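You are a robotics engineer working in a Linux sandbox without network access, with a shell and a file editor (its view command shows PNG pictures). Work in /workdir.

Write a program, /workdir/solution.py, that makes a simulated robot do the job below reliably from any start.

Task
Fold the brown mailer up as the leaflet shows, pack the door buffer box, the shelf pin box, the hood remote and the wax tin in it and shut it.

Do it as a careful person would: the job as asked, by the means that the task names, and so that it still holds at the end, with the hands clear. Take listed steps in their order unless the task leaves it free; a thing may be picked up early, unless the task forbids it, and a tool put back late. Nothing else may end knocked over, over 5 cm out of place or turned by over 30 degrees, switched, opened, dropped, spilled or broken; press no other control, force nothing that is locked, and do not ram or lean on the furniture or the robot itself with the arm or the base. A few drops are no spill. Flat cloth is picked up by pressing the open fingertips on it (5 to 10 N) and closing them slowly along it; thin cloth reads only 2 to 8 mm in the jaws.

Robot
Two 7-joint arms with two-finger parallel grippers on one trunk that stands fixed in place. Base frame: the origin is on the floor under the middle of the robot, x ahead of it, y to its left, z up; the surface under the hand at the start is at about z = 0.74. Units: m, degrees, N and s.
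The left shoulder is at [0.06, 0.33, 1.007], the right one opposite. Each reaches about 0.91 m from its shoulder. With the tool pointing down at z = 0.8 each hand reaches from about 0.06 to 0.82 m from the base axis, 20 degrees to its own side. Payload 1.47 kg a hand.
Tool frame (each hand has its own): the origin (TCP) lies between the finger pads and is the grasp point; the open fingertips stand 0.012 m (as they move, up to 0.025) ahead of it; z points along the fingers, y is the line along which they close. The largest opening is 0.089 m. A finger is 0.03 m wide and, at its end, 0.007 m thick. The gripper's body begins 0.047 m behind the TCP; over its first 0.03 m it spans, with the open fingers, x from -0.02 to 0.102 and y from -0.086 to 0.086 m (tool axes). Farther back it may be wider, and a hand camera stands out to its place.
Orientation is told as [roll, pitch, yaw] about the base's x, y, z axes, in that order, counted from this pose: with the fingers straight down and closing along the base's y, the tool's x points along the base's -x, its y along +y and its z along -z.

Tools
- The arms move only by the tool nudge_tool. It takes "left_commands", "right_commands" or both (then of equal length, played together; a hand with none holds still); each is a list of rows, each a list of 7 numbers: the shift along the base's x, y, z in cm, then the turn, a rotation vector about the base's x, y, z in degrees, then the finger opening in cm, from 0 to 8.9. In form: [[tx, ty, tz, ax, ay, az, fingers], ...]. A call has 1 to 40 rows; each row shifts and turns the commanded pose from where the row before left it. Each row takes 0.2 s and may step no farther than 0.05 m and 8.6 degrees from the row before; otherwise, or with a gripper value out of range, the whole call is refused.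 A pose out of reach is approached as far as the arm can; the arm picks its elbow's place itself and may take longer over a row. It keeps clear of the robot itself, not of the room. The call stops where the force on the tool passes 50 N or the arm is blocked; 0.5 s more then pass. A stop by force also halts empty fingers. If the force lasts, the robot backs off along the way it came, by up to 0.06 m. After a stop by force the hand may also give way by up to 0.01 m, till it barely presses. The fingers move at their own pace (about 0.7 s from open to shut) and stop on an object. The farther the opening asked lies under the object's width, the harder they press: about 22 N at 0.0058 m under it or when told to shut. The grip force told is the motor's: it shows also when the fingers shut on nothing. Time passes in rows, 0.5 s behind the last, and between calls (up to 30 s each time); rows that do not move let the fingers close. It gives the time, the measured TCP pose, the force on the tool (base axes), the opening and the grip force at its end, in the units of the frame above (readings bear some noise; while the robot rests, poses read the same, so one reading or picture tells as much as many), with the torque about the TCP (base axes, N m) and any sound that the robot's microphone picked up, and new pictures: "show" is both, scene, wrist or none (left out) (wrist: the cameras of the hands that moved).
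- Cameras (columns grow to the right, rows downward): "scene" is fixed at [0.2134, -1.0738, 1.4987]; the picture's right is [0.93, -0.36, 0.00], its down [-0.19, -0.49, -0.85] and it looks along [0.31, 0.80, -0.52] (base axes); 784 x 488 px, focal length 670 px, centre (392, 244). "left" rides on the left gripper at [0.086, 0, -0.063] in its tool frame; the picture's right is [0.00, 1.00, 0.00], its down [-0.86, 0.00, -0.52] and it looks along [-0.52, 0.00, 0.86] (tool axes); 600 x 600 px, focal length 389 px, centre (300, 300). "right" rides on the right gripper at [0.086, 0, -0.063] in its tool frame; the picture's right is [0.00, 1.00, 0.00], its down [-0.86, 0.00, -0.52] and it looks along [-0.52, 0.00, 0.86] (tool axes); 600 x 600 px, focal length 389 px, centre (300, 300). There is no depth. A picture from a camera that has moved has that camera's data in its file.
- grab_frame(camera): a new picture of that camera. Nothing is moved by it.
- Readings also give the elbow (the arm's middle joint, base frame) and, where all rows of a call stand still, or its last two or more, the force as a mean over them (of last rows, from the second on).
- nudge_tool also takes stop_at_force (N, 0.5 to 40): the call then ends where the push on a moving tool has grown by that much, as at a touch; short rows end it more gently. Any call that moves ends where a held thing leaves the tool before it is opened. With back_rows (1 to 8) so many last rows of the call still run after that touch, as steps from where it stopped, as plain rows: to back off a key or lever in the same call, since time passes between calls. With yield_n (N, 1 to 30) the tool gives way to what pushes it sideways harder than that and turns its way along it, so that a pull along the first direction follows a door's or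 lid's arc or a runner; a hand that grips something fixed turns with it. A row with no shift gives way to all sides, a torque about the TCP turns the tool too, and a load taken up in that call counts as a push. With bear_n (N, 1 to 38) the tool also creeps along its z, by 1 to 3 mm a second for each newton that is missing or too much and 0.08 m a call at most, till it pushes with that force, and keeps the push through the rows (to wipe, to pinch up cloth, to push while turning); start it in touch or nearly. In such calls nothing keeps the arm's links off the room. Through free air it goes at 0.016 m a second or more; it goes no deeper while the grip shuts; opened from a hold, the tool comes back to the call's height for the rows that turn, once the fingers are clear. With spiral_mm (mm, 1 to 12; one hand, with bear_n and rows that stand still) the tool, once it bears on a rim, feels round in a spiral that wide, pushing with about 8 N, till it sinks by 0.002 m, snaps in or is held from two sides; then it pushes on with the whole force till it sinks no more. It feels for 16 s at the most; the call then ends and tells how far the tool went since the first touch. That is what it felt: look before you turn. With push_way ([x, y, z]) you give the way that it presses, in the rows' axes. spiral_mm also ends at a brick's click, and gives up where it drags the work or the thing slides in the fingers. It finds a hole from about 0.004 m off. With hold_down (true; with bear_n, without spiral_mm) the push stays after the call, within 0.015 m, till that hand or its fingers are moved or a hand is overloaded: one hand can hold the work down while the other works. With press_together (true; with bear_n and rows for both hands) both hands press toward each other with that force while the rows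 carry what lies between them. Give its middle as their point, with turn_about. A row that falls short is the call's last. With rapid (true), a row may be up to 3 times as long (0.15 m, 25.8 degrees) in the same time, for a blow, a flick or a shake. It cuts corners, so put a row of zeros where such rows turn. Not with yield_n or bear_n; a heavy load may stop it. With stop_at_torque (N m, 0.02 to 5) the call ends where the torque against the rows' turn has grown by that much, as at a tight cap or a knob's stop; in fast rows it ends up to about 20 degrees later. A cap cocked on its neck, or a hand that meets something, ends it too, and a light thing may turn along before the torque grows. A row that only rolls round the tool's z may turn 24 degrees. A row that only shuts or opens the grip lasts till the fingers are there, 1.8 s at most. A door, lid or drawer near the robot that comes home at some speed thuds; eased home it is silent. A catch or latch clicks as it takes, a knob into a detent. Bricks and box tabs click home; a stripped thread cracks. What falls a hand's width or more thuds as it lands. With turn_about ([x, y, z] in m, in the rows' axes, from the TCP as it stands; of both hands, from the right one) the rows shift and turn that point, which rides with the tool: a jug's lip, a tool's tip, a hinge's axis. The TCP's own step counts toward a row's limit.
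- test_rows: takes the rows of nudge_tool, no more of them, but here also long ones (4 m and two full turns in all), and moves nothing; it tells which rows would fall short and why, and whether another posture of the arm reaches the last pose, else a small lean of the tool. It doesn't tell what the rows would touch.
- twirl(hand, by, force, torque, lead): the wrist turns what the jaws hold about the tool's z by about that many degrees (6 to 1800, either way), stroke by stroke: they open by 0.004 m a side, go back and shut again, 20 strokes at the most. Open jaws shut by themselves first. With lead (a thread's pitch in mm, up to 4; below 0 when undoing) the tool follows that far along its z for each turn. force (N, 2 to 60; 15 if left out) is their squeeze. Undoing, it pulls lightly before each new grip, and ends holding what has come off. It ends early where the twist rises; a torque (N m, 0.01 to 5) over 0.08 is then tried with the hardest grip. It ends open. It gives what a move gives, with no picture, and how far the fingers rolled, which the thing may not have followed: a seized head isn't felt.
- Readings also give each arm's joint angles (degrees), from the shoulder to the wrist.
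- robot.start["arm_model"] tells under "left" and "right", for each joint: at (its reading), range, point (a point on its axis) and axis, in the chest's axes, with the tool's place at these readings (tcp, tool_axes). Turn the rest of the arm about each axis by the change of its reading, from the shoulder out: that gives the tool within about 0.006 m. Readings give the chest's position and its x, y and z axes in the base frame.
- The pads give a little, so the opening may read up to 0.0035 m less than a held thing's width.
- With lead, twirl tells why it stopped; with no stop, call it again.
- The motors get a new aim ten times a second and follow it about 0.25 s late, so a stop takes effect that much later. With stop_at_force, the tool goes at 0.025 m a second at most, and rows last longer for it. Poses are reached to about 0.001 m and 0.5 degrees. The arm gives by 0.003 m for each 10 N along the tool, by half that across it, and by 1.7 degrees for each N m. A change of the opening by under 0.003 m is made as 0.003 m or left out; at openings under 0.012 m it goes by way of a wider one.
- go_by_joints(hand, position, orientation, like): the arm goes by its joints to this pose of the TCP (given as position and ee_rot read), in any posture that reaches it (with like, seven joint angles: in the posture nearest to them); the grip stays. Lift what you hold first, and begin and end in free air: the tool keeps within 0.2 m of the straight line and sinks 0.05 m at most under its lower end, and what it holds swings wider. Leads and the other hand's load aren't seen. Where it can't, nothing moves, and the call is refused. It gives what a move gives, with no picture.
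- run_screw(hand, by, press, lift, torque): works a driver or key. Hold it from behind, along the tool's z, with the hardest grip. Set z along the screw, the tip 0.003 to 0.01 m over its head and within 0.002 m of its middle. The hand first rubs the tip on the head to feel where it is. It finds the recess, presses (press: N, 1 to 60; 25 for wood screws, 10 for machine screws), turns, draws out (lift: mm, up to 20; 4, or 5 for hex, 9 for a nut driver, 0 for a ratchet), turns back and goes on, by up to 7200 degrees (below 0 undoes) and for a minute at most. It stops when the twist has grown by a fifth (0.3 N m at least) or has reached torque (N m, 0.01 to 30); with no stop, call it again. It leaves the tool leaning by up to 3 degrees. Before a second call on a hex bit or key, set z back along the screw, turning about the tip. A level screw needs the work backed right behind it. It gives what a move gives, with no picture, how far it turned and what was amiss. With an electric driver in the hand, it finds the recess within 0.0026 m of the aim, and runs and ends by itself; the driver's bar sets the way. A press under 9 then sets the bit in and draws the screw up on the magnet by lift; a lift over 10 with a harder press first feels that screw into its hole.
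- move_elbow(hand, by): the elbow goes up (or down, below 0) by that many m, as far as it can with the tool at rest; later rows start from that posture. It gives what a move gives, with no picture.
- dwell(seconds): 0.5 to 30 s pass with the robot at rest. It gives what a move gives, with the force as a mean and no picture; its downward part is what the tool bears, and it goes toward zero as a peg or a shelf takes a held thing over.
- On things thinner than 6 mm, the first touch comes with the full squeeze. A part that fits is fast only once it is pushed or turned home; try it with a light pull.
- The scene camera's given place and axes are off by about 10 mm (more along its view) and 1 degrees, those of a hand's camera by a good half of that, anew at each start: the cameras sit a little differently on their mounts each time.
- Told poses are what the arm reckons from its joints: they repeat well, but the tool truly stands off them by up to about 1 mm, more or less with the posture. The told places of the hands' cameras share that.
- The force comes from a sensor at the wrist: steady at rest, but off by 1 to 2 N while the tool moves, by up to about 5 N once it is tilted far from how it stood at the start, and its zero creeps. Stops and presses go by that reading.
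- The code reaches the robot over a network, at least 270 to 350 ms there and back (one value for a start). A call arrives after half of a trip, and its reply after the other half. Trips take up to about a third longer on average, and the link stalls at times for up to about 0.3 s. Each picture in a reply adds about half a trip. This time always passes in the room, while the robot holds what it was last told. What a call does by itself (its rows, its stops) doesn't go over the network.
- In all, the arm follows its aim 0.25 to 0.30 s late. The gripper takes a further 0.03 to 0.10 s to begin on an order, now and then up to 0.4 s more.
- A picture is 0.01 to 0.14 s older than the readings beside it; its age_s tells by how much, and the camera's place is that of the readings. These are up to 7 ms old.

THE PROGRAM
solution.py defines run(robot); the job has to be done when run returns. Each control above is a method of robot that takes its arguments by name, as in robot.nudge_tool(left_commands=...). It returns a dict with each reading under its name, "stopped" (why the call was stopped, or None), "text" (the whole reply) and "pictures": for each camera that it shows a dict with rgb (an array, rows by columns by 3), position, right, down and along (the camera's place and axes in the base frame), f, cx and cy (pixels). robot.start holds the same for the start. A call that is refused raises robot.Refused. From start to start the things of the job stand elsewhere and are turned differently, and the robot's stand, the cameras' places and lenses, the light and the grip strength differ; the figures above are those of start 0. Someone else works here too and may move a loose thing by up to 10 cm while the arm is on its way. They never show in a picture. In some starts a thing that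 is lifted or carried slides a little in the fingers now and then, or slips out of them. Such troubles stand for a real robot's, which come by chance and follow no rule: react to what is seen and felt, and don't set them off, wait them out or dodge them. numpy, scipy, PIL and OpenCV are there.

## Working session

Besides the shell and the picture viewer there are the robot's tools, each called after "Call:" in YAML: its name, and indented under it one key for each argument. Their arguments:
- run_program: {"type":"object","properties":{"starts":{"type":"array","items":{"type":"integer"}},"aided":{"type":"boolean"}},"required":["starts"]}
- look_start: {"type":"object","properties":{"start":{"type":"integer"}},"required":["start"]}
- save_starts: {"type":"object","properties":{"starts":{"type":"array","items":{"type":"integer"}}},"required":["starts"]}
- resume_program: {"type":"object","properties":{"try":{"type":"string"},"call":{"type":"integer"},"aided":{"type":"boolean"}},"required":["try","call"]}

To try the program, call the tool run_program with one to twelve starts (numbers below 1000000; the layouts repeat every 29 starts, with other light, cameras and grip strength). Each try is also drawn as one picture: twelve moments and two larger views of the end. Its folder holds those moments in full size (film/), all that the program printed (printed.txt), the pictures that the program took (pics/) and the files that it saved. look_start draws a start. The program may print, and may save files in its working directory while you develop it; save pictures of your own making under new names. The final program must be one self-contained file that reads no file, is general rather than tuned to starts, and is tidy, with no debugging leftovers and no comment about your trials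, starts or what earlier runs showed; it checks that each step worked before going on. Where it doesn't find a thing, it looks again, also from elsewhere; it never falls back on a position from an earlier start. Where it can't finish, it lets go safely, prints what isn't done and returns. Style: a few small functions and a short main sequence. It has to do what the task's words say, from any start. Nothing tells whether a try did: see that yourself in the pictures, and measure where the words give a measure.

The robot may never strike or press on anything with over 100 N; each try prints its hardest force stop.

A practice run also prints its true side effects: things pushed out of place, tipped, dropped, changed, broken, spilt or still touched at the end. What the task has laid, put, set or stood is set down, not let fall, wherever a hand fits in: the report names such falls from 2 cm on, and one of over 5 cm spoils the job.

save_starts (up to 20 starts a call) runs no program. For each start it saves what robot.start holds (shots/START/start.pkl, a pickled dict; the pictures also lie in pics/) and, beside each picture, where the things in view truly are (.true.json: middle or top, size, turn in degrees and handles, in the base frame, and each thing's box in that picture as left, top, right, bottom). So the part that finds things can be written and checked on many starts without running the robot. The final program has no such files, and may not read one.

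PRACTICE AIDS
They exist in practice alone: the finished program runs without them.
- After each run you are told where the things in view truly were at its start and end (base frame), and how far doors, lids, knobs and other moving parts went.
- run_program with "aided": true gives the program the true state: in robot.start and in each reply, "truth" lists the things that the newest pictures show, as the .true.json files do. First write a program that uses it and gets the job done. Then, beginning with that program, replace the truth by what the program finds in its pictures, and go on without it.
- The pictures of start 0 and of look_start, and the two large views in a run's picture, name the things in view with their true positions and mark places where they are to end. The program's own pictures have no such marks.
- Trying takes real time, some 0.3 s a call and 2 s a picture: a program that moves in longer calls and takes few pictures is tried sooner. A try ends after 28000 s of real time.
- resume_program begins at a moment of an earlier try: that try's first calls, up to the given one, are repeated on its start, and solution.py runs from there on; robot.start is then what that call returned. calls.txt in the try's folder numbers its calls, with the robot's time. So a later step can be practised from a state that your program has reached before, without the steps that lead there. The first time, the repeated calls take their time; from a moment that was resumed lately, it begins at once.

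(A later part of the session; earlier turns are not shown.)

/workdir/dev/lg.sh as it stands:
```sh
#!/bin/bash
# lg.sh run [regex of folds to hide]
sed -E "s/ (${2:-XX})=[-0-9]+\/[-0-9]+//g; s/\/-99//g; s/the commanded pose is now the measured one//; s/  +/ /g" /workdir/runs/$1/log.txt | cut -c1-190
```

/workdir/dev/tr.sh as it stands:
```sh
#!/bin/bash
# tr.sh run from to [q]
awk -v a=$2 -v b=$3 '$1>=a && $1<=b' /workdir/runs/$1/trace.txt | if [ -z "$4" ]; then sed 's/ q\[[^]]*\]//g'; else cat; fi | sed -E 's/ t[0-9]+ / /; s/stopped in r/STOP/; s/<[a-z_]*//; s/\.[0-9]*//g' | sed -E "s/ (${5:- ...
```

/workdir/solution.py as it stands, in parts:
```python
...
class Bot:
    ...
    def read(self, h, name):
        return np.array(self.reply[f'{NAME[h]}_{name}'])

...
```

```bash
cd /workdir; dev/lg.sh 114_start749 "feR|beR|oR|toR|iR" | head -30; dev/tr.sh 114_start749 5 45
```

```text
#3 F(505.0,-60.0,-2.0) 0.00 err[0. 0. 0.] f=88/88 b=87/87 feL=73/73 beL=79/79
#6 F(506.3,-59.8,-1.4) 0.91 err[1.3 0.2 0.6] f=86/88 b=88/87 l=13 feL=85/73 beL=84/79
-- standing the lid upright
== 6 stand_lid_up t=630
 hold 12 d=0.7 s=0.93/0.93 [ -28.6 -106.2 63.1]
#22 F(506.2,-59.2,-1.4) 0.91 err[1.2 0.8 0.6] f=87/88 b=86/87 feL=85/73 beL=86/79
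-- rolling the left wall in
== 22 fold_side 1 t=675
 SHORT 61 left [ 2.6 -2.8 4.9] [-0.2 -0.5 -0.2] [-0.9 -0.5 0. ] [ 14. 28. 20. 114. -15. 40. -137.]
 SHORT 62 left [-0.1 4.1 -5.8] [0.3 0.4 0.1] [-0.7 -0.4 -0.3] [ 11. 18. 25. 110. -9. 54. -142.]
 >66 heard: click, click
 roll_in True
#77 F(506.5,-60.7,-1.3) 0.89 err[1.5 1.3 0.1] f=88 b=89/89 t=-3/-0 feL=83 beL=89/90 oL=94/90 toL=90/93 iL=90
-- standing the lid upright
-- packing the hood remote
== 77 carry_in hood remote t=797
 not seen door buffer box [0.601, -0.41, 0.748]
#91 F(506.7,-60.8,-1.4) 0.93 err[1.7 1.2 0.1] f=88 b=89/89 t=-2/-0 feL=83 beL=84 oL=92/90 toL=91/93 iL=90/87
#116 F(506.5,-60.9,-1.4) 0.93 err[1.5 1.1 0. ] f=89 b=89/89 t=-1/-0 feL=83 beL=82 oL=93/90 toL=91/93 iL=90/87
 look_in 116 []
 in box hood remote 3 [-6.5 59.9] (array([-8. , 59.7, 11. ]), -91.0, 0)
-- packing the door buffer box
== 116 carry_in door buffer box t=921
#139 F(506.7,-60.6,-1.4) 0.94 err[1.7 1.4 0. ] f=89 b=89/89 t=-1/-0 feL=84 beL=83 oL=92/90 toL=92/93 iL=90/87
 look_in 139 h[-6.5 59.9] y1 e[0.6 0.4 1. ] []
 in box door buffer box 3 [ -5.6 -56.2] (array([ -7.3, -56.6, 11. ]), -2.0, 0)
-- packing the shelf pin box
== 139 carry_in shelf pin box t=980
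 lowered -6.2
#163 F(507.8,-60.5,-1.4) 0.93 err[1.8 1.5 0. ] f=89 b=89/89 t=-1/-0 feL=83 beL=83/90 oL=92/90 toL=92/93 iL=90/87
8 travel |R [-15 -254 105] F[0 -0 -0] w36 T[-1 -0] -0 toR=93 oR=90 feR=90 iR=86 beR=90 l=13 f=88 b=87
9 hold_box |R [-28 -106 75] F[0 -0 0] w36 T[-1 -0] -0 toR=93 feR=90 oR=90 iR=86 beR=90 f=88 l=13 b=87
10 hold_box |R [-27 -105 64] F[-1 -1 6] w36 T[-1 -0] -0 toR=93 feR=90 oR=90 iR=86 beR=90 f=88 l=13 b=87
11 bear |R [-28 -106 63] F[-1 0 29] w39 T[-1 -0] -0 toR=93 feR=90 oR=90 iR=86 beR=90 f=88 l=13 b=87
13 travel |L [-15 254 135] F[-0 -0 -0] w0 |r [-28 -106 63] F[-0 0 27] w39 T[-1 -0] -0 toR=93 feR=90 oR=90 iR=86 beR=90 f=88 l=13 b=87
14 stand_lid_up |L [1 55 143] F[-0 -0 0] w0 |r [-28 -106 63] F[-0 0 27] w39 T[-1 -0] -0 toR=93 feR=90 oR=90 iR=86 beR=90 l=13 f=88 b=87
15 stand_lid_up |L [0 54 143] F[-0 -0 -0] w0 |r [-28 -106 63] F[-0 0 27] w39 T[-1 -0] -0 toR=93 feR=90 oR=90 iR=86 beR=90 l=-2 f=88 b=87
16 stand_lid_up |L [-44 174 143] F[-0 -0 -0] w0 |r [-28 -106 63] F[-0 0 27] w39 T[-1 -0] -0 toR=93 feR=90 oR=90 iR=86 beR=90 f=88 l=-2 b=87
17 let_up STOP |R [-28 -105 64] F[0 -0 1] w36 T[-1 -0] -0 toR=93 feR=90 oR=90 iR=86 beR=90 f=88 l=-2 b=87
18 let_up |R [-28 -106 112] F[0 0 0] w36 T[-1 -0] -0 toR=93 feR=90 oR=90 iR=86 beR=90 l=-2 feL=73 f=88 b=87
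19 travel |L [6 253 236] F[-0 -0 -0] w89 |R [18 -255 237] F[0 -0 0] w89 T[-1 -0] -0 toR=93 beL=79 feL=73 oR=90 beR=90 b=87 f=88
20 travel |L [6 253 239] F[-0 -0 -0] w89 |R [18 -255 237] F[0 -0 0] w89 T[-1 -0] -0 toR=93 oR=90 beL=79 feL=73 beR=90 b=87 f=88
23 travel |L [-14 255 103] F[-1 -0 0] w30 |R [-15 -255 105] F[0 -0 -0] w30 T[-1 -0] -0 toR=93 feL=73 oR=90 feR=90 beL=79 f=88 b=87
24 come_down |R [-6 -95 80] F[0 -0 0] w0 T[-1 -0] -0 toR=93 oR=90 iR=86 feR=90 beR=90 l=-2 f=88 b=87
25 touch |R [-6 -95 72] F[0 -0 0] w0 T[-1 -0] -0 toR=93 oR=90 iR=86 feR=90 beR=90 l=-2 f=88 b=87
26 touch STOP |R [-6 -95 66] F[0 -0 0] w0 T[-1 -0] -0 toR=93 oR=90 iR=86 feR=90 beR=90 l=-2 f=88 b=87
27 bear |R [-6 -95 65] F[1 0 23] w0 T[-1 -0] -0 toR=93 oR=90 iR=86 feR=90 beR=90 f=88 b=87
28 come_down |L [-8 144 28] F[-0 -0 0] w0 |r [-6 -95 65] F[1 0 24] w0 T[-1 -0] -0 toR=93 feL=73 oR=90 iR=86 feR=90 beL=79 beR=90 f=88 b=87
29 push_ears_in |L [-8 145 28] F[-0 -0 -0] w0 |r [-6 -95 65] F[1 0 23] w0 T[-1 -0] -0 toR=93 feL=79 oR=90 iR=86 feR=90 beL=79 beR=90 f=88 b=87
30 come_down |L [-0 205 29] F[-0 -0 0] w60 |r [-6 -95 65] F[0 0 24] w0 T[-1 -0] -0 toR=93 oR=90 iR=86 feR=90 beR=90 beL=79 f=88 b=87
31 touch |L [-0 205 10] F[-0 -0 -0] w60 |r [-6 -95 65] F[1 0 24] w0 T[-1 -0] -0 toR=93 oR=90 iR=86 feR=90 beR=90 beL=79 f=88 b=87
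32 touch STOP |L [-0 205 3] F[-0 -0 0] w60 |r [-6 -95 65] F[1 0 23] w0 T[-1 -0] -0 toR=93 oR=90 iR=86 feR=90 beR=90 beL=79 f=88 b=87
33 pry |L [0 205 3] F[-2 -0 2] w60 |r [-6 -95 65] F[1 0 23] w0 T[-1 -0] -0 toR=93 oR=90 iR=86 feR=90 beR=90 beL=79 f=88 b=87
34 pry |L [1 199 3] F[-2 2 6] w61 |r [-6 -95 65] F[1 0 23] w0 T[-1 -0] -0 toR=93 oR=90 iR=86 feR=90 beR=90 beL=79 f=88 b=87
35 pry |L [2 197 3] F[-2 6 5] w62 |r [-6 -95 65] F[1 0 23] w0 T[-1 -0] -0 toR=93 oR=90 iR=86 feR=90 beR=90 beL=79 f=88 b=87
36 pry |L [2 196 3] F[-2 8 6] w62 |r [-6 -95 65] F[1 0 22] w0 T[-1 -0] -0 toR=93 oR=90 iR=86 feR=90 beR=90 beL=79 f=88 b=87
37 pry |L [2 196 3] F[-2 11 6] w63 |r [-6 -95 65] F[1 -0 23] w0 T[-1 -0] -0 toR=93 oR=90 iR=86 feR=90 beR=90 beL=79 f=88 b=87
38 pry |L [1 192 7] F[-0 6 -0] w62 |r [-5 -98 65] F[0 -5 24] w0 T[-1 -5] -0 toR=94 oR=90 iR=86 feR=90 beR=90 beL=79 f=88 b=87
39 pry |L [1 191 14] F[-1 7 0] w62 |r [-5 -98 65] F[0 -5 24] w0 T[-1 -5] -0 toR=94 iL=5 toL=5 oR=90 iR=86 feR=90 beR=90 beL=79 f=88 b=87
40 pry |L [1 189 22] F[-0 8 1] w62 |r [-5 -98 65] F[0 -5 24] w0 T[-1 -5] -0 toR=94 iL=9 toL=8 oR=90 iR=86 feR=90 beR=90 beL=79 f=88 b=87
41 pry |L [1 187 27] F[-2 8 2] w62 |r [-5 -98 65] F[0 -5 24] w0 T[-1 -5] -0 toR=94 iL=11 toL=11 oR=90 iR=86 feR=90 beR=90 beL=79 f=88 b=87
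42 pry |L [1 184 34] F[-1 7 2] w62 |r [-5 -98 65] F[0 -5 24] w0 T[-1 -5] -0 toR=94 iL=15 oR=90 iR=86 toL=14 feR=90 beR=90 beL=79 f=88 b=87
43 pry |L [2 180 39] F[-2 8 3] w62 |r [-5 -98 65] F[1 -5 24] w0 T[-1 -5] -0 toR=94 iL=21 oR=90 iR=86 toL=15 feR=90 beR=90 beL=79 f=88 b=87
44 pry |L [1 176 45] F[-2 8 4] w62 |r [-5 -98 65] F[0 -5 24] w0 T[-1 -5] -0 toR=94 iL=27 oR=90 iR=86 feR=90 toL=15 beR=90 beL=79 f=88 b=87
45 pry |L [1 170 50] F[-4 7 6] w62 |r [-5 -98 65] F[0 -5 24] w0 T[-1 -5] -0 toR=94 iL=36 oR=90 iR=86 feR=90 beR=90 toL=13 beL=79 f=88 b=87
```

View /workdir/runs/114_start749/film.png

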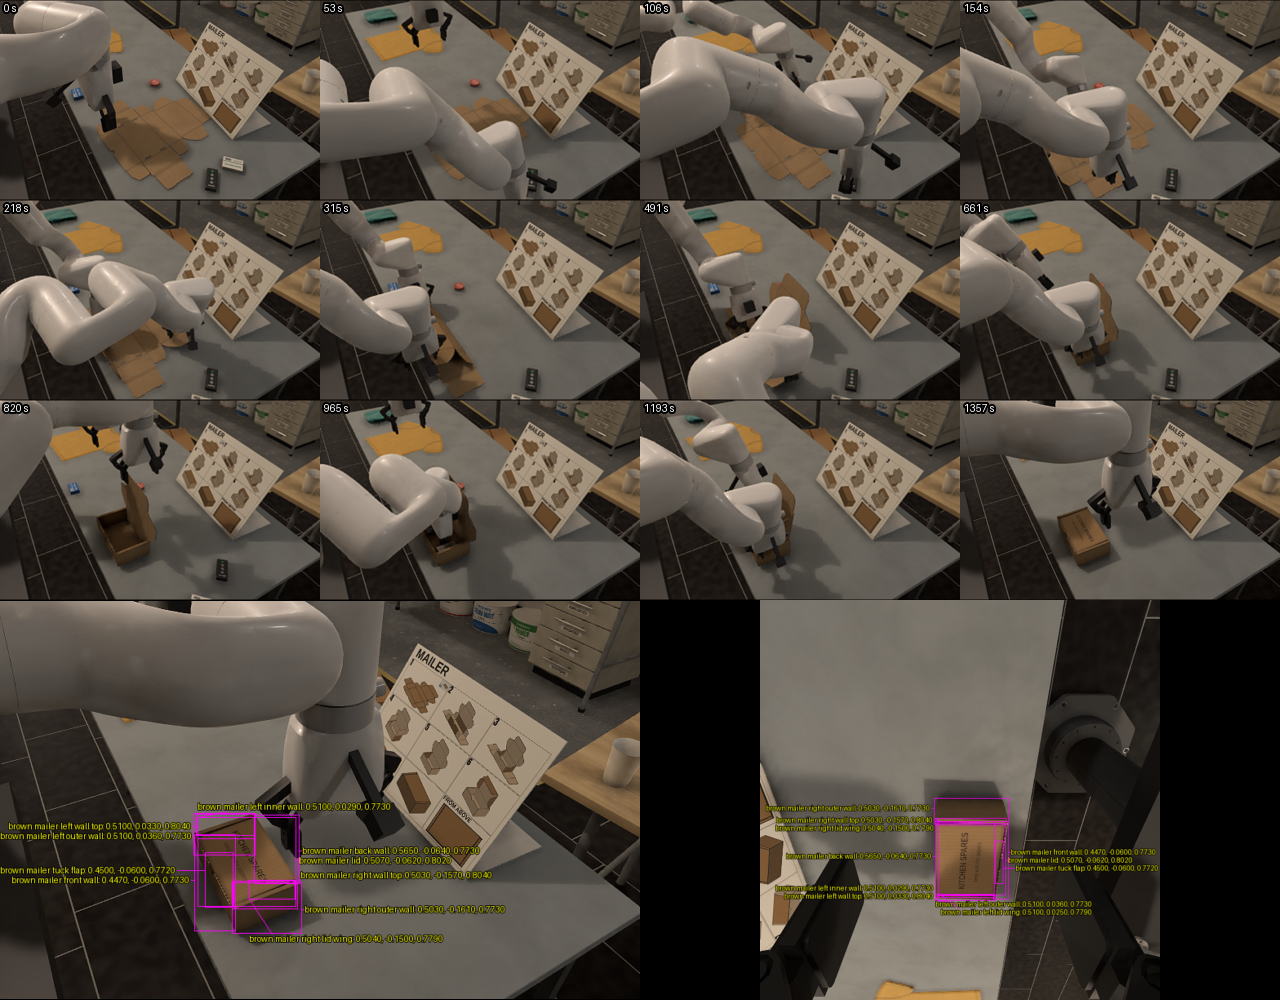

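```bash
cd /workdir; cat src/*.py > solution.py; cp solution.py dev/final_v4.py; awk 'length>120' solution.py; python3 -m pyflakes solution.py 2>/dev/null; python3 -c "import ast;ast.parse(open('solution.py').read())"
```

```text
(no output)
```

Call:
run_program:
  starts: [750,751,752,753,754,755,756,757,758,759,760,761]

```text
start 750: the program ran to its end; ended at 1329 s after 513 calls; force stops 0; side effects: none; picture: runs/115_start750/film.png
truly, at the start (base frame, m): brown mailer middle [0.648, 0.06, 0.741], turned 92.0 degrees; door buffer box middle [0.532, -0.242, 0.748], turned -153.0 degrees; brown mailer inside top [0.644, 0.06, 0.743], turned 92.0 degrees; shelf pin box middle [0.495, 0.293, 0.749], turned 57.0 degrees; hood remote middle [0.737, -0.273, 0.748], turned -176.0 degrees; wax tin middle [0.809, 0.214, 0.749], turned 173.0 degrees; brown mailer right lid wing middle [0.465, 0.165, 0.741], turned to 0.0 degrees (shut 90.0, open 0.0); brown mailer right back ear middle [0.555, 0.178, 0.741], turned to 0.0 degrees (shut 90.0, open 0.0); brown mailer lid middle [0.468, 0.054, 0.741], turned to -0.0 degrees (shut 90.0, open 0.0); brown mailer tuck flap middle [0.383, 0.052, 0.741], turned to -0.0 degrees (shut 90.0, open 0.0); brown mailer back wall middle [0.557, 0.057, 0.741], turned to -0.0 degrees (shut 90.0, open 0.0); brown mailer left lid wing middle [0.471, -0.056, 0.741], turned to 0.0 degrees (shut 90.0, open 0.0); brown mailer right outer wall middle [0.644, 0.19, 0.741], turned to -0.0 degrees (shut 90.0, open 0.0); brown mailer right wall top middle [0.643, 0.224, 0.741], turned to 0.0 degrees (shut 90.0, open 0.0); brown mailer left back ear middle [0.562, -0.064, 0.741], turned to 0.0 degrees (shut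 90.0, open 0.0); brown mailer right inner wall middle [0.642, 0.259, 0.741], turned to 0.0 degrees (shut 90.0, open 0.0)
truly, at the end (base frame, m): brown mailer left wall top middle [0.489, 0.143, 0.805], turned to 88.7 degrees (shut 90.0, open 0.0); brown mailer right wall top middle [0.481, -0.047, 0.804], turned to 93.6 degrees (shut 90.0, open 0.0); brown mailer left outer wall middle [0.489, 0.146, 0.773], turned to 89.6 degrees (shut 90.0, open 0.0); brown mailer left lid wing middle [0.49, 0.135, 0.779], turned to 89.1 degrees (shut 90.0, open 0.0); brown mailer right outer wall middle [0.481, -0.051, 0.773], turned to 89.6 degrees (shut 90.0, open 0.0); brown mailer right lid wing middle [0.483, -0.04, 0.779], turned to 89.0 degrees (shut 90.0, open 0.0); brown mailer left inner wall middle [0.489, 0.139, 0.774], turned to 90.6 degrees (shut 90.0, open 0.0); brown mailer right inner wall middle [0.482, -0.044, 0.773], turned to 85.7 degrees (shut 90.0, open 0.0); brown mailer lid middle [0.486, 0.048, 0.802], turned to 91.5 degrees (shut 90.0, open 0.0); brown mailer back wall middle [0.544, 0.045, 0.773], turned to 90.8 degrees (shut 90.0, open 0.0); brown mailer front wall middle [0.426, 0.05, 0.773], turned to 89.5 degrees (shut 90.0, open 0.0); brown mailer tuck flap middle [0.429, 0.05, 0.772], turned to 88.1 degrees (shut 90.0, open 0.0)
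truly, parts that move: brown mailer right lid wing turns from 90 (shut) to 0 (open) degrees: 0 at the start, -1 to 166.6 on the way, 89 at the end; brown mailer right back ear turns from 90 (shut) to 0 (open) degrees: 0 at the start, -1 to 132.3 on the way, 89.5 at the end; brown mailer lid turns from 90 (shut) to 0 (open) degrees: -0 at the start, -2 to 91.5 on the way, 91.5 at the end; brown mailer tuck flap turns from 90 (shut) to 0 (open) degrees: -0 at the start, -0 to 112.5 on the way, 88.1 at the end; brown mailer back wall turns from 90 (shut) to 0 (open) degrees: -0 at the start, -0 to 90.8 on the way, 90.8 at the end; brown mailer left lid wing turns from 90 (shut) to 0 (open) degrees: 0 at the start, -0.1 to 163.8 on the way, 89.1 at the end; brown mailer right outer wall turns from 90 (shut) to 0 (open) degrees: -0 at the start, -0 to 90.4 on the way, 89.6 at the end; brown mailer right wall top turns from 90 (shut) to 0 (open) degrees: 0 at the start, -0.7 to 98.2 on the way, 93.6 at the end
The mailer is folded, packed and shut.

start 751: the program ran to its end; ended at 1251 s after 474 calls; force stops 0; side effects: none; picture: runs/115_start751/film.png
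truly, at the start (base frame, m): brown mailer middle [0.53, 0.057, 0.741], turned -77.0 degrees; door buffer box middle [0.623, -0.245, 0.748], turned -118.0 degrees; brown mailer inside top [0.533, 0.058, 0.743], turned -77.0 degrees; shelf pin box middle [0.587, 0.337, 0.749], turned -146.0 degrees; hood remote middle [0.802, -0.159, 0.748], turned -133.0 degrees; wax tin middle [0.763, 0.301, 0.749], turned -136.0 degrees; brown mailer right front ear middle [0.47, -0.082, 0.741], turned to -0.0 degrees (shut 90.0, open 0.0); brown mailer left front ear middle [0.415, 0.154, 0.741], turned to -0.0 degrees (shut 90.0, open 0.0); brown mailer right inner wall middle [0.575, -0.137, 0.741], turned to 0.0 degrees (shut 90.0, open 0.0); brown mailer right wall top middle [0.567, -0.104, 0.741], turned to 0.0 degrees (shut 90.0, open 0.0); brown mailer left inner wall middle [0.484, 0.25, 0.741], turned to 0.0 degrees (shut 90.0, open 0.0); brown mailer left wall top middle [0.492, 0.217, 0.741], turned to 0.0 degrees (shut 90.0, open 0.0); brown mailer right outer wall middle [0.559, -0.07, 0.741], turned to -0.0 degrees (shut 90.0, open 0.0); brown mailer left outer wall middle [0.5, 0.183, 0.741], turned to -0.0 degrees (shut 90.0, open 0.0); brown mailer front wall middle [0.442, 0.036, 0.741], turned to 0.0 degrees (shut 90.0, open 0.0); brown mailer left back ear middle [0.589, 0.195, 0.741], turned to 0.0 degrees (shut 90.0, open 0.0)
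truly, at the end (base frame, m): brown mailer right wall top middle [0.495, -0.045, 0.804], turned to 91.5 degrees (shut 90.0, open 0.0); brown mailer left wall top middle [0.489, 0.146, 0.804], turned to 91.2 degrees (shut 90.0, open 0.0); brown mailer right outer wall middle [0.495, -0.048, 0.773], turned to 89.6 degrees (shut 90.0, open 0.0); brown mailer right lid wing middle [0.495, -0.037, 0.779], turned to 89.0 degrees (shut 90.0, open 0.0); brown mailer left outer wall middle [0.489, 0.149, 0.773], turned to 89.6 degrees (shut 90.0, open 0.0); brown mailer left lid wing middle [0.49, 0.138, 0.779], turned to 89.0 degrees (shut 90.0, open 0.0); brown mailer right inner wall middle [0.495, -0.041, 0.773], turned to 87.8 degrees (shut 90.0, open 0.0); brown mailer left inner wall middle [0.489, 0.142, 0.773], turned to 88.1 degrees (shut 90.0, open 0.0); brown mailer lid middle [0.493, 0.051, 0.802], turned to 91.4 degrees (shut 90.0, open 0.0); brown mailer back wall middle [0.55, 0.052, 0.773], turned to 90.9 degrees (shut 90.0, open 0.0); brown mailer front wall middle [0.433, 0.049, 0.773], turned to 89.4 degrees (shut 90.0, open 0.0); brown mailer tuck flap middle [0.436, 0.049, 0.772], turned to 88.2 degrees (shut 90.0, open 0.0)
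truly, parts that move: brown mailer right front ear turns from 90 (shut) to 0 (open) degrees: -0 at the start, -2.5 to 135.7 on the way, 89.5 at the end; brown mailer left front ear turns from 90 (shut) to 0 (open) degrees: -0 at the start, -2.5 to 134.6 on the way, 89.5 at the end; brown mailer right inner wall turns from 90 (shut) to 0 (open) degrees: 0 at the start, 0 to 109.5 on the way, 87.8 at the end; brown mailer right wall top turns from 90 (shut) to 0 (open) degrees: 0 at the start, -0.1 to 98.3 on the way, 91.5 at the end; brown mailer left inner wall turns from 90 (shut) to 0 (open) degrees: 0 at the start, 0 to 108.5 on the way, 88.1 at the end; brown mailer left wall top turns from 90 (shut) to 0 (open) degrees: 0 at the start, -0.8 to 98.3 on the way, 91.2 at the end; brown mailer right outer wall turns from 90 (shut) to 0 (open) degrees: -0 at the start, -0.1 to 90.4 on the way, 89.6 at the end; brown mailer left outer wall turns from 90 (shut) to 0 (open) degrees: -0 at the start, -0 to 90.4 on the way, 89.6 at the end
The mailer is folded, packed and shut.

start 752: the program ran to its end; ended at 1212 s after 459 calls; force stops 0; side effects: none; picture: runs/115_start752/film.png
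truly, at the start (base frame, m): brown mailer middle [0.533, -0.064, 0.741], turned -119.0 degrees; door buffer box middle [0.783, -0.355, 0.748], turned -150.0 degrees; brown mailer inside top [0.536, -0.066, 0.743], turned -119.0 degrees; shelf pin box middle [0.704, 0.214, 0.749], turned 128.0 degrees; hood remote middle [0.664, -0.431, 0.748], turned -109.0 degrees; wax tin middle [0.536, 0.231, 0.749], turned -60.0 degrees; brown mailer left front ear middle [0.514, 0.085, 0.741], turned to -0.0 degrees (shut 90.0, open 0.0); brown mailer front wall middle [0.454, -0.02, 0.741], turned to 0.0 degrees (shut 90.0, open 0.0); brown mailer left outer wall middle [0.596, 0.05, 0.741], turned to -0.0 degrees (shut 90.0, open 0.0); brown mailer left wall top middle [0.613, 0.08, 0.741], turned to 0.0 degrees (shut 90.0, open 0.0); brown mailer left inner wall middle [0.63, 0.11, 0.741], turned to 0.0 degrees (shut 90.0, open 0.0); brown mailer left back ear middle [0.67, -0.002, 0.741], turned to 0.0 degrees (shut 90.0, open 0.0); brown mailer right front ear middle [0.396, -0.126, 0.741], turned to -0.0 degrees (shut 90.0, open 0.0); brown mailer back wall middle [0.612, -0.108, 0.741], turned to -0.0 degrees (shut 90.0, open 0.0); brown mailer right outer wall middle [0.469, -0.177, 0.741], turned to -0.0 degrees (shut 90.0, open 0.0); brown mailer right wall top middle [0.452, -0.208, 0.741], turned to 0.0 degrees (shut 90.0, open 0.0)
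truly, at the end (base frame, m): brown mailer left wall top middle [0.493, 0.034, 0.805], turned to 86.4 degrees (shut 90.0, open 0.0); brown mailer right wall top middle [0.49, -0.157, 0.804], turned to 93.1 degrees (shut 90.0, open 0.0); brown mailer left outer wall middle [0.493, 0.037, 0.773], turned to 89.6 degrees (shut 90.0, open 0.0); brown mailer left lid wing middle [0.493, 0.026, 0.779], turned to 89.1 degrees (shut 90.0, open 0.0); brown mailer right outer wall middle [0.49, -0.16, 0.773], turned to 89.6 degrees (shut 90.0, open 0.0); brown mailer right lid wing middle [0.491, -0.149, 0.779], turned to 89.0 degrees (shut 90.0, open 0.0); brown mailer left inner wall middle [0.493, 0.03, 0.774], turned to 93.0 degrees (shut 90.0, open 0.0); brown mailer right inner wall middle [0.49, -0.153, 0.773], turned to 86.2 degrees (shut 90.0, open 0.0); brown mailer lid middle [0.492, -0.062, 0.802], turned to 91.2 degrees (shut 90.0, open 0.0); brown mailer back wall middle [0.55, -0.062, 0.773], turned to 91.1 degrees (shut 90.0, open 0.0); brown mailer front wall middle [0.432, -0.061, 0.773], turned to 89.2 degrees (shut 90.0, open 0.0); brown mailer tuck flap middle [0.435, -0.061, 0.772], turned to 88.3 degrees (shut 90.0, open 0.0)
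truly, parts that move: brown mailer left front ear turns from 90 (shut) to 0 (open) degrees: -0 at the start, -1.8 to 135.9 on the way, 89.5 at the end; brown mailer front wall turns from 90 (shut) to 0 (open) degrees: 0 at the start, 0 to 135.6 on the way, 89.2 at the end; brown mailer left outer wall turns from 90 (shut) to 0 (open) degrees: -0 at the start, -0.2 to 90.4 on the way, 89.6 at the end; brown mailer left wall top turns from 90 (shut) to 0 (open) degrees: 0 at the start, -0.8 to 98.2 on the way, 86.4 at the end; brown mailer left inner wall turns from 90 (shut) to 0 (open) degrees: 0 at the start, 0 to 108.5 on the way, 93 at the end; brown mailer left back ear turns from 90 (shut) to 0 (open) degrees: 0 at the start, -2.4 to 133.1 on the way, 89.5 at the end; brown mailer right front ear turns from 90 (shut) to 0 (open) degrees: -0 at the start, -1.8 to 137.1 on the way, 89.5 at the end; brown mailer back wall turns from 90 (shut) to 0 (open) degrees: -0 at the start, -0 to 91.2 on the way, 91.1 at the end
The mailer is folded, packed and shut.

start 753: the program ran to its end; ended at 1264 s after 496 calls; force stops 0; side effects: none; picture: runs/115_start753/film.png
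truly, at the start (base frame, m): brown mailer middle [0.518, -0.038, 0.741], turned -103.0 degrees; door buffer box middle [0.471, -0.33, 0.748], turned 119.0 degrees; brown mailer inside top [0.522, -0.038, 0.743], turned -103.0 degrees; shelf pin box middle [0.569, 0.278, 0.749], turned -135.0 degrees; hood remote middle [0.811, -0.327, 0.748], turned 10.0 degrees; wax tin middle [0.449, 0.2, 0.749], turned 142.0 degrees; brown mailer left front ear middle [0.459, 0.101, 0.741], turned to -0.0 degrees (shut 90.0, open 0.0); brown mailer right inner wall middle [0.474, -0.232, 0.741], turned to 0.0 degrees (shut 90.0, open 0.0); brown mailer right wall top middle [0.481, -0.198, 0.741], turned to 0.0 degrees (shut 90.0, open 0.0); brown mailer right outer wall middle [0.489, -0.164, 0.741], turned to -0.0 degrees (shut 90.0, open 0.0); brown mailer right front ear middle [0.404, -0.136, 0.741], turned to -0.0 degrees (shut 90.0, open 0.0); brown mailer left wall top middle [0.556, 0.123, 0.741], turned to 0.0 degrees (shut 90.0, open 0.0); brown mailer left inner wall middle [0.563, 0.156, 0.741], turned to 0.0 degrees (shut 90.0, open 0.0); brown mailer left outer wall middle [0.548, 0.089, 0.741], turned to -0.0 degrees (shut 90.0, open 0.0); brown mailer right back ear middle [0.578, -0.176, 0.741], turned to 0.0 degrees (shut 90.0, open 0.0); brown mailer front wall middle [0.431, -0.017, 0.741], turned to 0.0 degrees (shut 90.0, open 0.0)
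truly, at the end (base frame, m): brown mailer left wall top middle [0.49, 0.055, 0.804], turned to 92.9 degrees (shut 90.0, open 0.0); brown mailer right wall top middle [0.483, -0.136, 0.804], turned to 92.5 degrees (shut 90.0, open 0.0); brown mailer left outer wall middle [0.491, 0.058, 0.773], turned to 89.6 degrees (shut 90.0, open 0.0); brown mailer left lid wing middle [0.491, 0.047, 0.779], turned to 89.0 degrees (shut 90.0, open 0.0); brown mailer right outer wall middle [0.482, -0.139, 0.773], turned to 89.6 degrees (shut 90.0, open 0.0); brown mailer right lid wing middle [0.483, -0.128, 0.779], turned to 89.0 degrees (shut 90.0, open 0.0); brown mailer left inner wall middle [0.49, 0.051, 0.773], turned to 86.4 degrees (shut 90.0, open 0.0); brown mailer right inner wall middle [0.483, -0.132, 0.773], turned to 86.8 degrees (shut 90.0, open 0.0); brown mailer lid middle [0.487, -0.041, 0.802], turned to 91.1 degrees (shut 90.0, open 0.0); brown mailer back wall middle [0.545, -0.043, 0.773], turned to 91.2 degrees (shut 90.0, open 0.0); brown mailer front wall middle [0.427, -0.038, 0.773], turned to 89.2 degrees (shut 90.0, open 0.0); brown mailer tuck flap middle [0.43, -0.038, 0.772], turned to 88.4 degrees (shut 90.0, open 0.0)
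truly, parts that move: brown mailer left front ear turns from 90 (shut) to 0 (open) degrees: -0 at the start, -1.6 to 136.5 on the way, 89.5 at the end; brown mailer right inner wall turns from 90 (shut) to 0 (open) degrees: 0 at the start, 0 to 109.2 on the way, 86.8 at the end; brown mailer right wall top turns from 90 (shut) to 0 (open) degrees: 0 at the start, -0.9 to 97.6 on the way, 92.5 at the end; brown mailer right outer wall turns from 90 (shut) to 0 (open) degrees: -0 at the start, -0 to 90.4 on the way, 89.6 at the end; brown mailer right front ear turns from 90 (shut) to 0 (open) degrees: -0 at the start, -1.6 to 135.3 on the way, 89.5 at the end; brown mailer left wall top turns from 90 (shut) to 0 (open) degrees: 0 at the start, -0.6 to 99 on the way, 92.9 at the end; brown mailer left inner wall turns from 90 (shut) to 0 (open) degrees: 0 at the start, 0 to 108.6 on the way, 86.4 at the end; brown mailer left outer wall turns from 90 (shut) to 0 (open) degrees: -0 at the start, -0 to 90.4 on the way, 89.6 at the end
The mailer is folded, packed and shut.

start 754: the program ran to its end; ended at 1137 s after 434 calls; force stops 0; side effects: none; picture: runs/115_start754/film.png
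truly, at the start (base frame, m): brown mailer middle [0.529, -0.102, 0.741], turned -99.0 degrees; door buffer box middle [0.627, -0.422, 0.748], turned -73.0 degrees; brown mailer inside top [0.533, -0.103, 0.743], turned -99.0 degrees; shelf pin box middle [0.659, 0.282, 0.749], turned 52.0 degrees; hood remote middle [0.654, -0.322, 0.748], turned 106.0 degrees; wax tin middle [0.744, 0.078, 0.749], turned 146.0 degrees; brown mailer right inner wall middle [0.496, -0.299, 0.741], turned to 0.0 degrees (shut 90.0, open 0.0); brown mailer right wall top middle [0.502, -0.265, 0.741], turned to 0.0 degrees (shut 90.0, open 0.0); brown mailer right front ear middle [0.421, -0.207, 0.741], turned to -0.0 degrees (shut 90.0, open 0.0); brown mailer right outer wall middle [0.507, -0.231, 0.741], turned to -0.0 degrees (shut 90.0, open 0.0); brown mailer left front ear middle [0.461, 0.032, 0.741], turned to -0.0 degrees (shut 90.0, open 0.0); brown mailer left inner wall middle [0.562, 0.094, 0.741], turned to 0.0 degrees (shut 90.0, open 0.0); brown mailer left wall top middle [0.556, 0.06, 0.741], turned to 0.0 degrees (shut 90.0, open 0.0); brown mailer left outer wall middle [0.55, 0.026, 0.741], turned to -0.0 degrees (shut 90.0, open 0.0); brown mailer right back ear middle [0.597, -0.237, 0.741], turned to 0.0 degrees (shut 90.0, open 0.0); brown mailer front wall middle [0.44, -0.088, 0.741], turned to 0.0 degrees (shut 90.0, open 0.0)
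truly, at the end (base frame, m): brown mailer left wall top middle [0.493, 0.031, 0.804], turned to 90.9 degrees (shut 90.0, open 0.0); brown mailer right wall top middle [0.487, -0.16, 0.804], turned to 93.4 degrees (shut 90.0, open 0.0); brown mailer left outer wall middle [0.493, 0.034, 0.773], turned to 89.6 degrees (shut 90.0, open 0.0); brown mailer left lid wing middle [0.493, 0.023, 0.779], turned to 89.1 degrees (shut 90.0, open 0.0); brown mailer right outer wall middle [0.487, -0.163, 0.773], turned to 89.6 degrees (shut 90.0, open 0.0); brown mailer right lid wing middle [0.488, -0.152, 0.779], turned to 89.0 degrees (shut 90.0, open 0.0); brown mailer left inner wall middle [0.493, 0.027, 0.773], turned to 88.4 degrees (shut 90.0, open 0.0); brown mailer right inner wall middle [0.487, -0.156, 0.773], turned to 86.0 degrees (shut 90.0, open 0.0); brown mailer lid middle [0.49, -0.065, 0.802], turned to 91.3 degrees (shut 90.0, open 0.0); brown mailer back wall middle [0.548, -0.066, 0.773], turned to 91.0 degrees (shut 90.0, open 0.0); brown mailer front wall middle [0.431, -0.063, 0.773], turned to 89.3 degrees (shut 90.0, open 0.0); brown mailer tuck flap middle [0.434, -0.063, 0.772], turned to 88.3 degrees (shut 90.0, open 0.0)
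truly, parts that move: brown mailer right inner wall turns from 90 (shut) to 0 (open) degrees: 0 at the start, 0 to 109.3 on the way, 86 at the end; brown mailer right wall top turns from 90 (shut) to 0 (open) degrees: 0 at the start, -0.8 to 98.8 on the way, 93.4 at the end; brown mailer right front ear turns from 90 (shut) to 0 (open) degrees: -0 at the start, -1.9 to 135.1 on the way, 89.5 at the end; brown mailer right outer wall turns from 90 (shut) to 0 (open) degrees: -0 at the start, -0 to 90.4 on the way, 89.6 at the end; brown mailer left front ear turns from 90 (shut) to 0 (open) degrees: -0 at the start, -2 to 137 on the way, 89.5 at the end; brown mailer left inner wall turns from 90 (shut) to 0 (open) degrees: 0 at the start, 0 to 108.4 on the way, 88.4 at the end; brown mailer left wall top turns from 90 (shut) to 0 (open) degrees: 0 at the start, -0.7 to 98.3 on the way, 90.9 at the end; brown mailer left outer wall turns from 90 (shut) to 0 (open) degrees: -0 at the start, -0 to 90.4 on the way, 89.6 at the end
The mailer is folded, packed and shut.

start 755: the program ran to its end; ended at 1202 s after 462 calls; force stops 0; side effects: none; picture: runs/115_start755/film.png
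truly, at the start (base frame, m): brown mailer middle [0.539, -0.02, 0.741], turned -69.0 degrees; door buffer box middle [0.476, -0.307, 0.748], turned -161.0 degrees; brown mailer inside top [0.543, -0.019, 0.743], turned -69.0 degrees; shelf pin box middle [0.802, 0.246, 0.749], turned -167.0 degrees; hood remote middle [0.716, -0.285, 0.748], turned -38.0 degrees; wax tin middle [0.691, 0.316, 0.749], turned -127.0 degrees; brown mailer right front ear middle [0.5, -0.166, 0.741], turned to -0.0 degrees (shut 90.0, open 0.0); brown mailer front wall middle [0.455, -0.053, 0.741], turned to 0.0 degrees (shut 90.0, open 0.0); brown mailer right outer wall middle [0.587, -0.141, 0.741], turned to -0.0 degrees (shut 90.0, open 0.0); brown mailer right wall top middle [0.599, -0.174, 0.741], turned to 0.0 degrees (shut 90.0, open 0.0); brown mailer right inner wall middle [0.612, -0.206, 0.741], turned to 0.0 degrees (shut 90.0, open 0.0); brown mailer left inner wall middle [0.467, 0.165, 0.741], turned to 0.0 degrees (shut 90.0, open 0.0); brown mailer left wall top middle [0.479, 0.133, 0.741], turned to 0.0 degrees (shut 90.0, open 0.0); brown mailer left outer wall middle [0.492, 0.101, 0.741], turned to -0.0 degrees (shut 90.0, open 0.0); brown mailer left front ear middle [0.412, 0.06, 0.741], turned to -0.0 degrees (shut 90.0, open 0.0); brown mailer right back ear middle [0.667, -0.101, 0.741], turned to 0.0 degrees (shut 90.0, open 0.0)
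truly, at the end (base frame, m): brown mailer right wall top middle [0.492, -0.119, 0.804], turned to 93.2 degrees (shut 90.0, open 0.0); brown mailer left wall top middle [0.486, 0.072, 0.804], turned to 92.2 degrees (shut 90.0, open 0.0); brown mailer right outer wall middle [0.492, -0.122, 0.773], turned to 89.6 degrees (shut 90.0, open 0.0); brown mailer right lid wing middle [0.492, -0.111, 0.779], turned to 89.0 degrees (shut 90.0, open 0.0); brown mailer left outer wall middle [0.486, 0.075, 0.773], turned to 89.6 degrees (shut 90.0, open 0.0); brown mailer left lid wing middle [0.487, 0.064, 0.779], turned to 89.0 degrees (shut 90.0, open 0.0); brown mailer right inner wall middle [0.492, -0.115, 0.773], turned to 86.2 degrees (shut 90.0, open 0.0); brown mailer left inner wall middle [0.486, 0.068, 0.773], turned to 87.2 degrees (shut 90.0, open 0.0); brown mailer lid middle [0.489, -0.023, 0.802], turned to 91.2 degrees (shut 90.0, open 0.0); brown mailer back wall middle [0.547, -0.022, 0.773], turned to 91.1 degrees (shut 90.0, open 0.0); brown mailer front wall middle [0.43, -0.025, 0.773], turned to 89.3 degrees (shut 90.0, open 0.0); brown mailer tuck flap middle [0.433, -0.025, 0.772], turned to 88.4 degrees (shut 90.0, open 0.0)
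truly, parts that move: brown mailer right front ear turns from 90 (shut) to 0 (open) degrees: -0 at the start, -2.1 to 136.3 on the way, 89.5 at the end; brown mailer front wall turns from 90 (shut) to 0 (open) degrees: 0 at the start, 0 to 135.7 on the way, 89.3 at the end; brown mailer right outer wall turns from 90 (shut) to 0 (open) degrees: -0 at the start, -0.1 to 90.4 on the way, 89.6 at the end; brown mailer right wall top turns from 90 (shut) to 0 (open) degrees: 0 at the start, -0.6 to 98.8 on the way, 93.2 at the end; brown mailer right inner wall turns from 90 (shut) to 0 (open) degrees: 0 at the start, 0 to 108.3 on the way, 86.2 at the end; brown mailer left inner wall turns from 90 (shut) to 0 (open) degrees: 0 at the start, 0 to 108.2 on the way, 87.2 at the end; brown mailer left wall top turns from 90 (shut) to 0 (open) degrees: 0 at the start, -0.7 to 98.2 on the way, 92.2 at the end; brown mailer left outer wall turns from 90 (shut) to 0 (open) degrees: -0 at the start, -0 to 90.4 on the way, 89.6 at the end
The mailer is folded, packed and shut.

start 756: the program ran to its end; ended at 1219 s after 475 calls; force stops 0; side effects: none; picture: runs/115_start756/film.png
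truly, at the start (base frame, m): brown mailer middle [0.597, -0.004, 0.741], turned -122.0 degrees; door buffer box middle [0.566, -0.354, 0.748], turned -64.0 degrees; brown mailer inside top [0.601, -0.006, 0.743], turned -122.0 degrees; shelf pin box middle [0.645, 0.301, 0.749], turned -39.0 degrees; hood remote middle [0.758, -0.341, 0.748], turned 136.0 degrees; wax tin middle [0.475, 0.198, 0.749], turned 122.0 degrees; brown mailer right inner wall middle [0.491, -0.172, 0.741], turned to 0.0 degrees (shut 90.0, open 0.0); brown mailer right wall top middle [0.509, -0.143, 0.741], turned to 0.0 degrees (shut 90.0, open 0.0); brown mailer front wall middle [0.521, 0.045, 0.741], turned to 0.0 degrees (shut 90.0, open 0.0); brown mailer right back ear middle [0.608, -0.154, 0.741], turned to 0.0 degrees (shut 90.0, open 0.0); brown mailer left front ear middle [0.587, 0.147, 0.741], turned to -0.0 degrees (shut 90.0, open 0.0); brown mailer right outer wall middle [0.528, -0.113, 0.741], turned to -0.0 degrees (shut 90.0, open 0.0); brown mailer right lid wing middle [0.69, -0.193, 0.741], turned to 0.0 degrees (shut 90.0, open 0.0); brown mailer right front ear middle [0.457, -0.058, 0.741], turned to -0.0 degrees (shut 90.0, open 0.0); brown mailer left outer wall middle [0.667, 0.106, 0.741], turned to -0.0 degrees (shut 90.0, open 0.0); brown mailer left wall top middle [0.686, 0.136, 0.741], turned to 0.0 degrees (shut 90.0, open 0.0)
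truly, at the end (base frame, m): brown mailer left wall top middle [0.494, 0.09, 0.804], turned to 92.8 degrees (shut 90.0, open 0.0); brown mailer right wall top middle [0.487, -0.101, 0.804], turned to 93.3 degrees (shut 90.0, open 0.0); brown mailer left outer wall middle [0.494, 0.093, 0.773], turned to 89.6 degrees (shut 90.0, open 0.0); brown mailer right outer wall middle [0.487, -0.104, 0.773], turned to 89.6 degrees (shut 90.0, open 0.0); brown mailer left lid wing middle [0.495, 0.082, 0.779], turned to 89.0 degrees (shut 90.0, open 0.0); brown mailer right lid wing middle [0.488, -0.093, 0.779], turned to 89.0 degrees (shut 90.0, open 0.0); brown mailer left inner wall middle [0.494, 0.086, 0.773], turned to 86.6 degrees (shut 90.0, open 0.0); brown mailer right inner wall middle [0.487, -0.097, 0.773], turned to 86.0 degrees (shut 90.0, open 0.0); brown mailer lid middle [0.491, -0.006, 0.802], turned to 91.3 degrees (shut 90.0, open 0.0); brown mailer back wall middle [0.549, -0.008, 0.773], turned to 91.0 degrees (shut 90.0, open 0.0); brown mailer front wall middle [0.431, -0.003, 0.773], turned to 89.3 degrees (shut 90.0, open 0.0); brown mailer tuck flap middle [0.434, -0.003, 0.772], turned to 88.3 degrees (shut 90.0, open 0.0)
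truly, parts that move: brown mailer right inner wall turns from 90 (shut) to 0 (open) degrees: 0 at the start, 0 to 108.1 on the way, 86 at the end; brown mailer right wall top turns from 90 (shut) to 0 (open) degrees: 0 at the start, -0.7 to 98.7 on the way, 93.3 at the end; brown mailer front wall turns from 90 (shut) to 0 (open) degrees: 0 at the start, 0 to 135.9 on the way, 89.3 at the end; brown mailer right back ear turns from 90 (shut) to 0 (open) degrees: 0 at the start, -1.1 to 133.3 on the way, 89.5 at the end; brown mailer left front ear turns from 90 (shut) to 0 (open) degrees: -0 at the start, -2.3 to 132.4 on the way, 89.5 at the end; brown mailer right outer wall turns from 90 (shut) to 0 (open) degrees: -0 at the start, -0.1 to 90.4 on the way, 89.6 at the end; brown mailer right lid wing turns from 90 (shut) to 0 (open) degrees: 0 at the start, -1 to 166.1 on the way, 89 at the end; brown mailer right front ear turns from 90 (shut) to 0 (open) degrees: -0 at the start, -2.3 to 136.1 on the way, 89.5 at the end
The mailer is folded, packed and shut.

start 757: the program ran to its end; ended at 1221 s after 459 calls; force stops 0; side effects: none; picture: runs/115_start757/film.png
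truly, at the start (base frame, m): brown mailer middle [0.521, -0.109, 0.741], turned -108.0 degrees; door buffer box middle [0.571, -0.511, 0.748], turned 66.0 degrees; brown mailer inside top [0.525, -0.11, 0.743], turned -108.0 degrees; shelf pin box middle [0.473, 0.131, 0.749], turned -160.0 degrees; hood remote middle [0.781, -0.344, 0.748], turned 83.0 degrees; wax tin middle [0.571, 0.227, 0.749], turned 65.0 degrees; brown mailer right wall top middle [0.471, -0.266, 0.741], turned to 0.0 degrees (shut 90.0, open 0.0); brown mailer right inner wall middle [0.46, -0.298, 0.741], turned to 0.0 degrees (shut 90.0, open 0.0); brown mailer left front ear middle [0.473, 0.034, 0.741], turned to -0.0 degrees (shut 90.0, open 0.0); brown mailer right outer wall middle [0.481, -0.232, 0.741], turned to -0.0 degrees (shut 90.0, open 0.0); brown mailer right front ear middle [0.399, -0.197, 0.741], turned to -0.0 degrees (shut 90.0, open 0.0); brown mailer left wall top middle [0.571, 0.048, 0.741], turned to 0.0 degrees (shut 90.0, open 0.0); brown mailer left inner wall middle [0.582, 0.081, 0.741], turned to 0.0 degrees (shut 90.0, open 0.0); brown mailer left outer wall middle [0.561, 0.015, 0.741], turned to -0.0 degrees (shut 90.0, open 0.0); brown mailer right back ear middle [0.569, -0.251, 0.741], turned to 0.0 degrees (shut 90.0, open 0.0); brown mailer front wall middle [0.435, -0.081, 0.741], turned to 0.0 degrees (shut 90.0, open 0.0)
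truly, at the end (base frame, m): brown mailer right wall top middle [0.492, -0.156, 0.804], turned to 92.9 degrees (shut 90.0, open 0.0); brown mailer left wall top middle [0.494, 0.034, 0.804], turned to 90.8 degrees (shut 90.0, open 0.0); brown mailer right outer wall middle [0.491, -0.16, 0.773], turned to 89.6 degrees (shut 90.0, open 0.0); brown mailer right lid wing middle [0.493, -0.148, 0.779], turned to 89.0 degrees (shut 90.0, open 0.0); brown mailer left outer wall middle [0.494, 0.038, 0.773], turned to 89.6 degrees (shut 90.0, open 0.0); brown mailer left lid wing middle [0.495, 0.026, 0.779], turned to 89.1 degrees (shut 90.0, open 0.0); brown mailer right inner wall middle [0.492, -0.152, 0.773], turned to 86.5 degrees (shut 90.0, open 0.0); brown mailer left inner wall middle [0.494, 0.03, 0.773], turned to 88.6 degrees (shut 90.0, open 0.0); brown mailer lid middle [0.493, -0.061, 0.802], turned to 91.5 degrees (shut 90.0, open 0.0); brown mailer back wall middle [0.551, -0.062, 0.773], turned to 90.8 degrees (shut 90.0, open 0.0); brown mailer front wall middle [0.433, -0.06, 0.773], turned to 89.5 degrees (shut 90.0, open 0.0); brown mailer tuck flap middle [0.436, -0.06, 0.772], turned to 88.1 degrees (shut 90.0, open 0.0)
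truly, parts that move: brown mailer right wall top turns from 90 (shut) to 0 (open) degrees: 0 at the start, -0.6 to 98.6 on the way, 92.9 at the end; brown mailer right inner wall turns from 90 (shut) to 0 (open) degrees: 0 at the start, 0 to 108.8 on the way, 86.5 at the end; brown mailer left front ear turns from 90 (shut) to 0 (open) degrees: -0 at the start, -1.8 to 134.2 on the way, 89.5 at the end; brown mailer right outer wall turns from 90 (shut) to 0 (open) degrees: -0 at the start, -0.2 to 90.5 on the way, 89.6 at the end; brown mailer right front ear turns from 90 (shut) to 0 (open) degrees: -0 at the start, -1.8 to 136.2 on the way, 89.5 at the end; brown mailer left wall top turns from 90 (shut) to 0 (open) degrees: 0 at the start, -0.9 to 98.1 on the way, 90.8 at the end; brown mailer left inner wall turns from 90 (shut) to 0 (open) degrees: 0 at the start, 0 to 108.9 on the way, 88.6 at the end; brown mailer left outer wall turns from 90 (shut) to 0 (open) degrees: -0 at the start, -0.1 to 90.4 on the way, 89.6 at the end
The mailer is folded, packed and shut.

start 758: the program ran to its end; ended at 1225 s after 484 calls; force stops 0; side effects: none; picture: runs/115_start758/film.png
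truly, at the start (base frame, m): brown mailer middle [0.612, 0.052, 0.741], turned 57.0 degrees; door buffer box middle [0.513, -0.327, 0.748], turned -156.0 degrees; brown mailer inside top [0.609, 0.054, 0.743], turned 57.0 degrees; shelf pin box middle [0.518, 0.341, 0.749], turned -41.0 degrees; hood remote middle [0.676, -0.352, 0.748], turned 89.0 degrees; wax tin middle [0.8, 0.292, 0.749], turned 24.0 degrees; brown mailer left inner wall middle [0.505, -0.115, 0.741], turned to 0.0 degrees (shut 90.0, open 0.0); brown mailer left wall top middle [0.523, -0.087, 0.741], turned to 0.0 degrees (shut 90.0, open 0.0); brown mailer tuck flap middle [0.39, 0.195, 0.741], turned to -0.0 degrees (shut 90.0, open 0.0); brown mailer lid middle [0.461, 0.149, 0.741], turned to -0.0 degrees (shut 90.0, open 0.0); brown mailer left outer wall middle [0.542, -0.057, 0.741], turned to -0.0 degrees (shut 90.0, open 0.0); brown mailer right lid wing middle [0.52, 0.242, 0.741], turned to 0.0 degrees (shut 90.0, open 0.0); brown mailer left back ear middle [0.472, -0.002, 0.741], turned to 0.0 degrees (shut 90.0, open 0.0); brown mailer left lid wing middle [0.401, 0.057, 0.741], turned to 0.0 degrees (shut 90.0, open 0.0); brown mailer back wall middle [0.536, 0.101, 0.741], turned to -0.0 degrees (shut 90.0, open 0.0); brown mailer left front ear middle [0.622, -0.098, 0.741], turned to -0.0 degrees (shut 90.0, open 0.0)
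truly, at the end (base frame, m): brown mailer left wall top middle [0.485, 0.142, 0.804], turned to 92.7 degrees (shut 90.0, open 0.0); brown mailer right wall top middle [0.481, -0.049, 0.804], turned to 93.0 degrees (shut 90.0, open 0.0); brown mailer left outer wall middle [0.485, 0.145, 0.773], turned to 89.6 degrees (shut 90.0, open 0.0); brown mailer left lid wing middle [0.486, 0.134, 0.779], turned to 89.0 degrees (shut 90.0, open 0.0); brown mailer right outer wall middle [0.481, -0.052, 0.773], turned to 89.6 degrees (shut 90.0, open 0.0); brown mailer right lid wing middle [0.482, -0.041, 0.779], turned to 89.0 degrees (shut 90.0, open 0.0); brown mailer left inner wall middle [0.485, 0.138, 0.773], turned to 86.7 degrees (shut 90.0, open 0.0); brown mailer right inner wall middle [0.481, -0.045, 0.773], turned to 86.4 degrees (shut 90.0, open 0.0); brown mailer lid middle [0.484, 0.046, 0.802], turned to 91.5 degrees (shut 90.0, open 0.0); brown mailer back wall middle [0.541, 0.045, 0.773], turned to 90.8 degrees (shut 90.0, open 0.0); brown mailer front wall middle [0.424, 0.048, 0.773], turned to 89.5 degrees (shut 90.0, open 0.0); brown mailer tuck flap middle [0.427, 0.048, 0.772], turned to 88.1 degrees (shut 90.0, open 0.0)
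truly, parts that move: brown mailer left inner wall turns from 90 (shut) to 0 (open) degrees: 0 at the start, 0 to 108.3 on the way, 86.7 at the end; brown mailer left wall top turns from 90 (shut) to 0 (open) degrees: 0 at the start, -0.1 to 98.2 on the way, 92.7 at the end; brown mailer tuck flap turns from 90 (shut) to 0 (open) degrees: -0 at the start, -0 to 112.1 on the way, 88.1 at the end; brown mailer lid turns from 90 (shut) to 0 (open) degrees: -0 at the start, -3 to 91.5 on the way, 91.5 at the end; brown mailer left outer wall turns from 90 (shut) to 0 (open) degrees: -0 at the start, -0.5 to 90.4 on the way, 89.6 at the end; brown mailer right lid wing turns from 90 (shut) to 0 (open) degrees: 0 at the start, -1.5 to 166.6 on the way, 89 at the end; brown mailer left back ear turns from 90 (shut) to 0 (open) degrees: 0 at the start, -2.4 to 132.8 on the way, 89.5 at the end; brown mailer left lid wing turns from 90 (shut) to 0 (open) degrees: 0 at the start, 0 to 165.1 on the way, 89 at the end
The mailer is folded, packed and shut.

start 759: the program ran to its end; ended at 1529 s after 596 calls; force stops 0; side effects: none; picture: runs/115_start759/film.png
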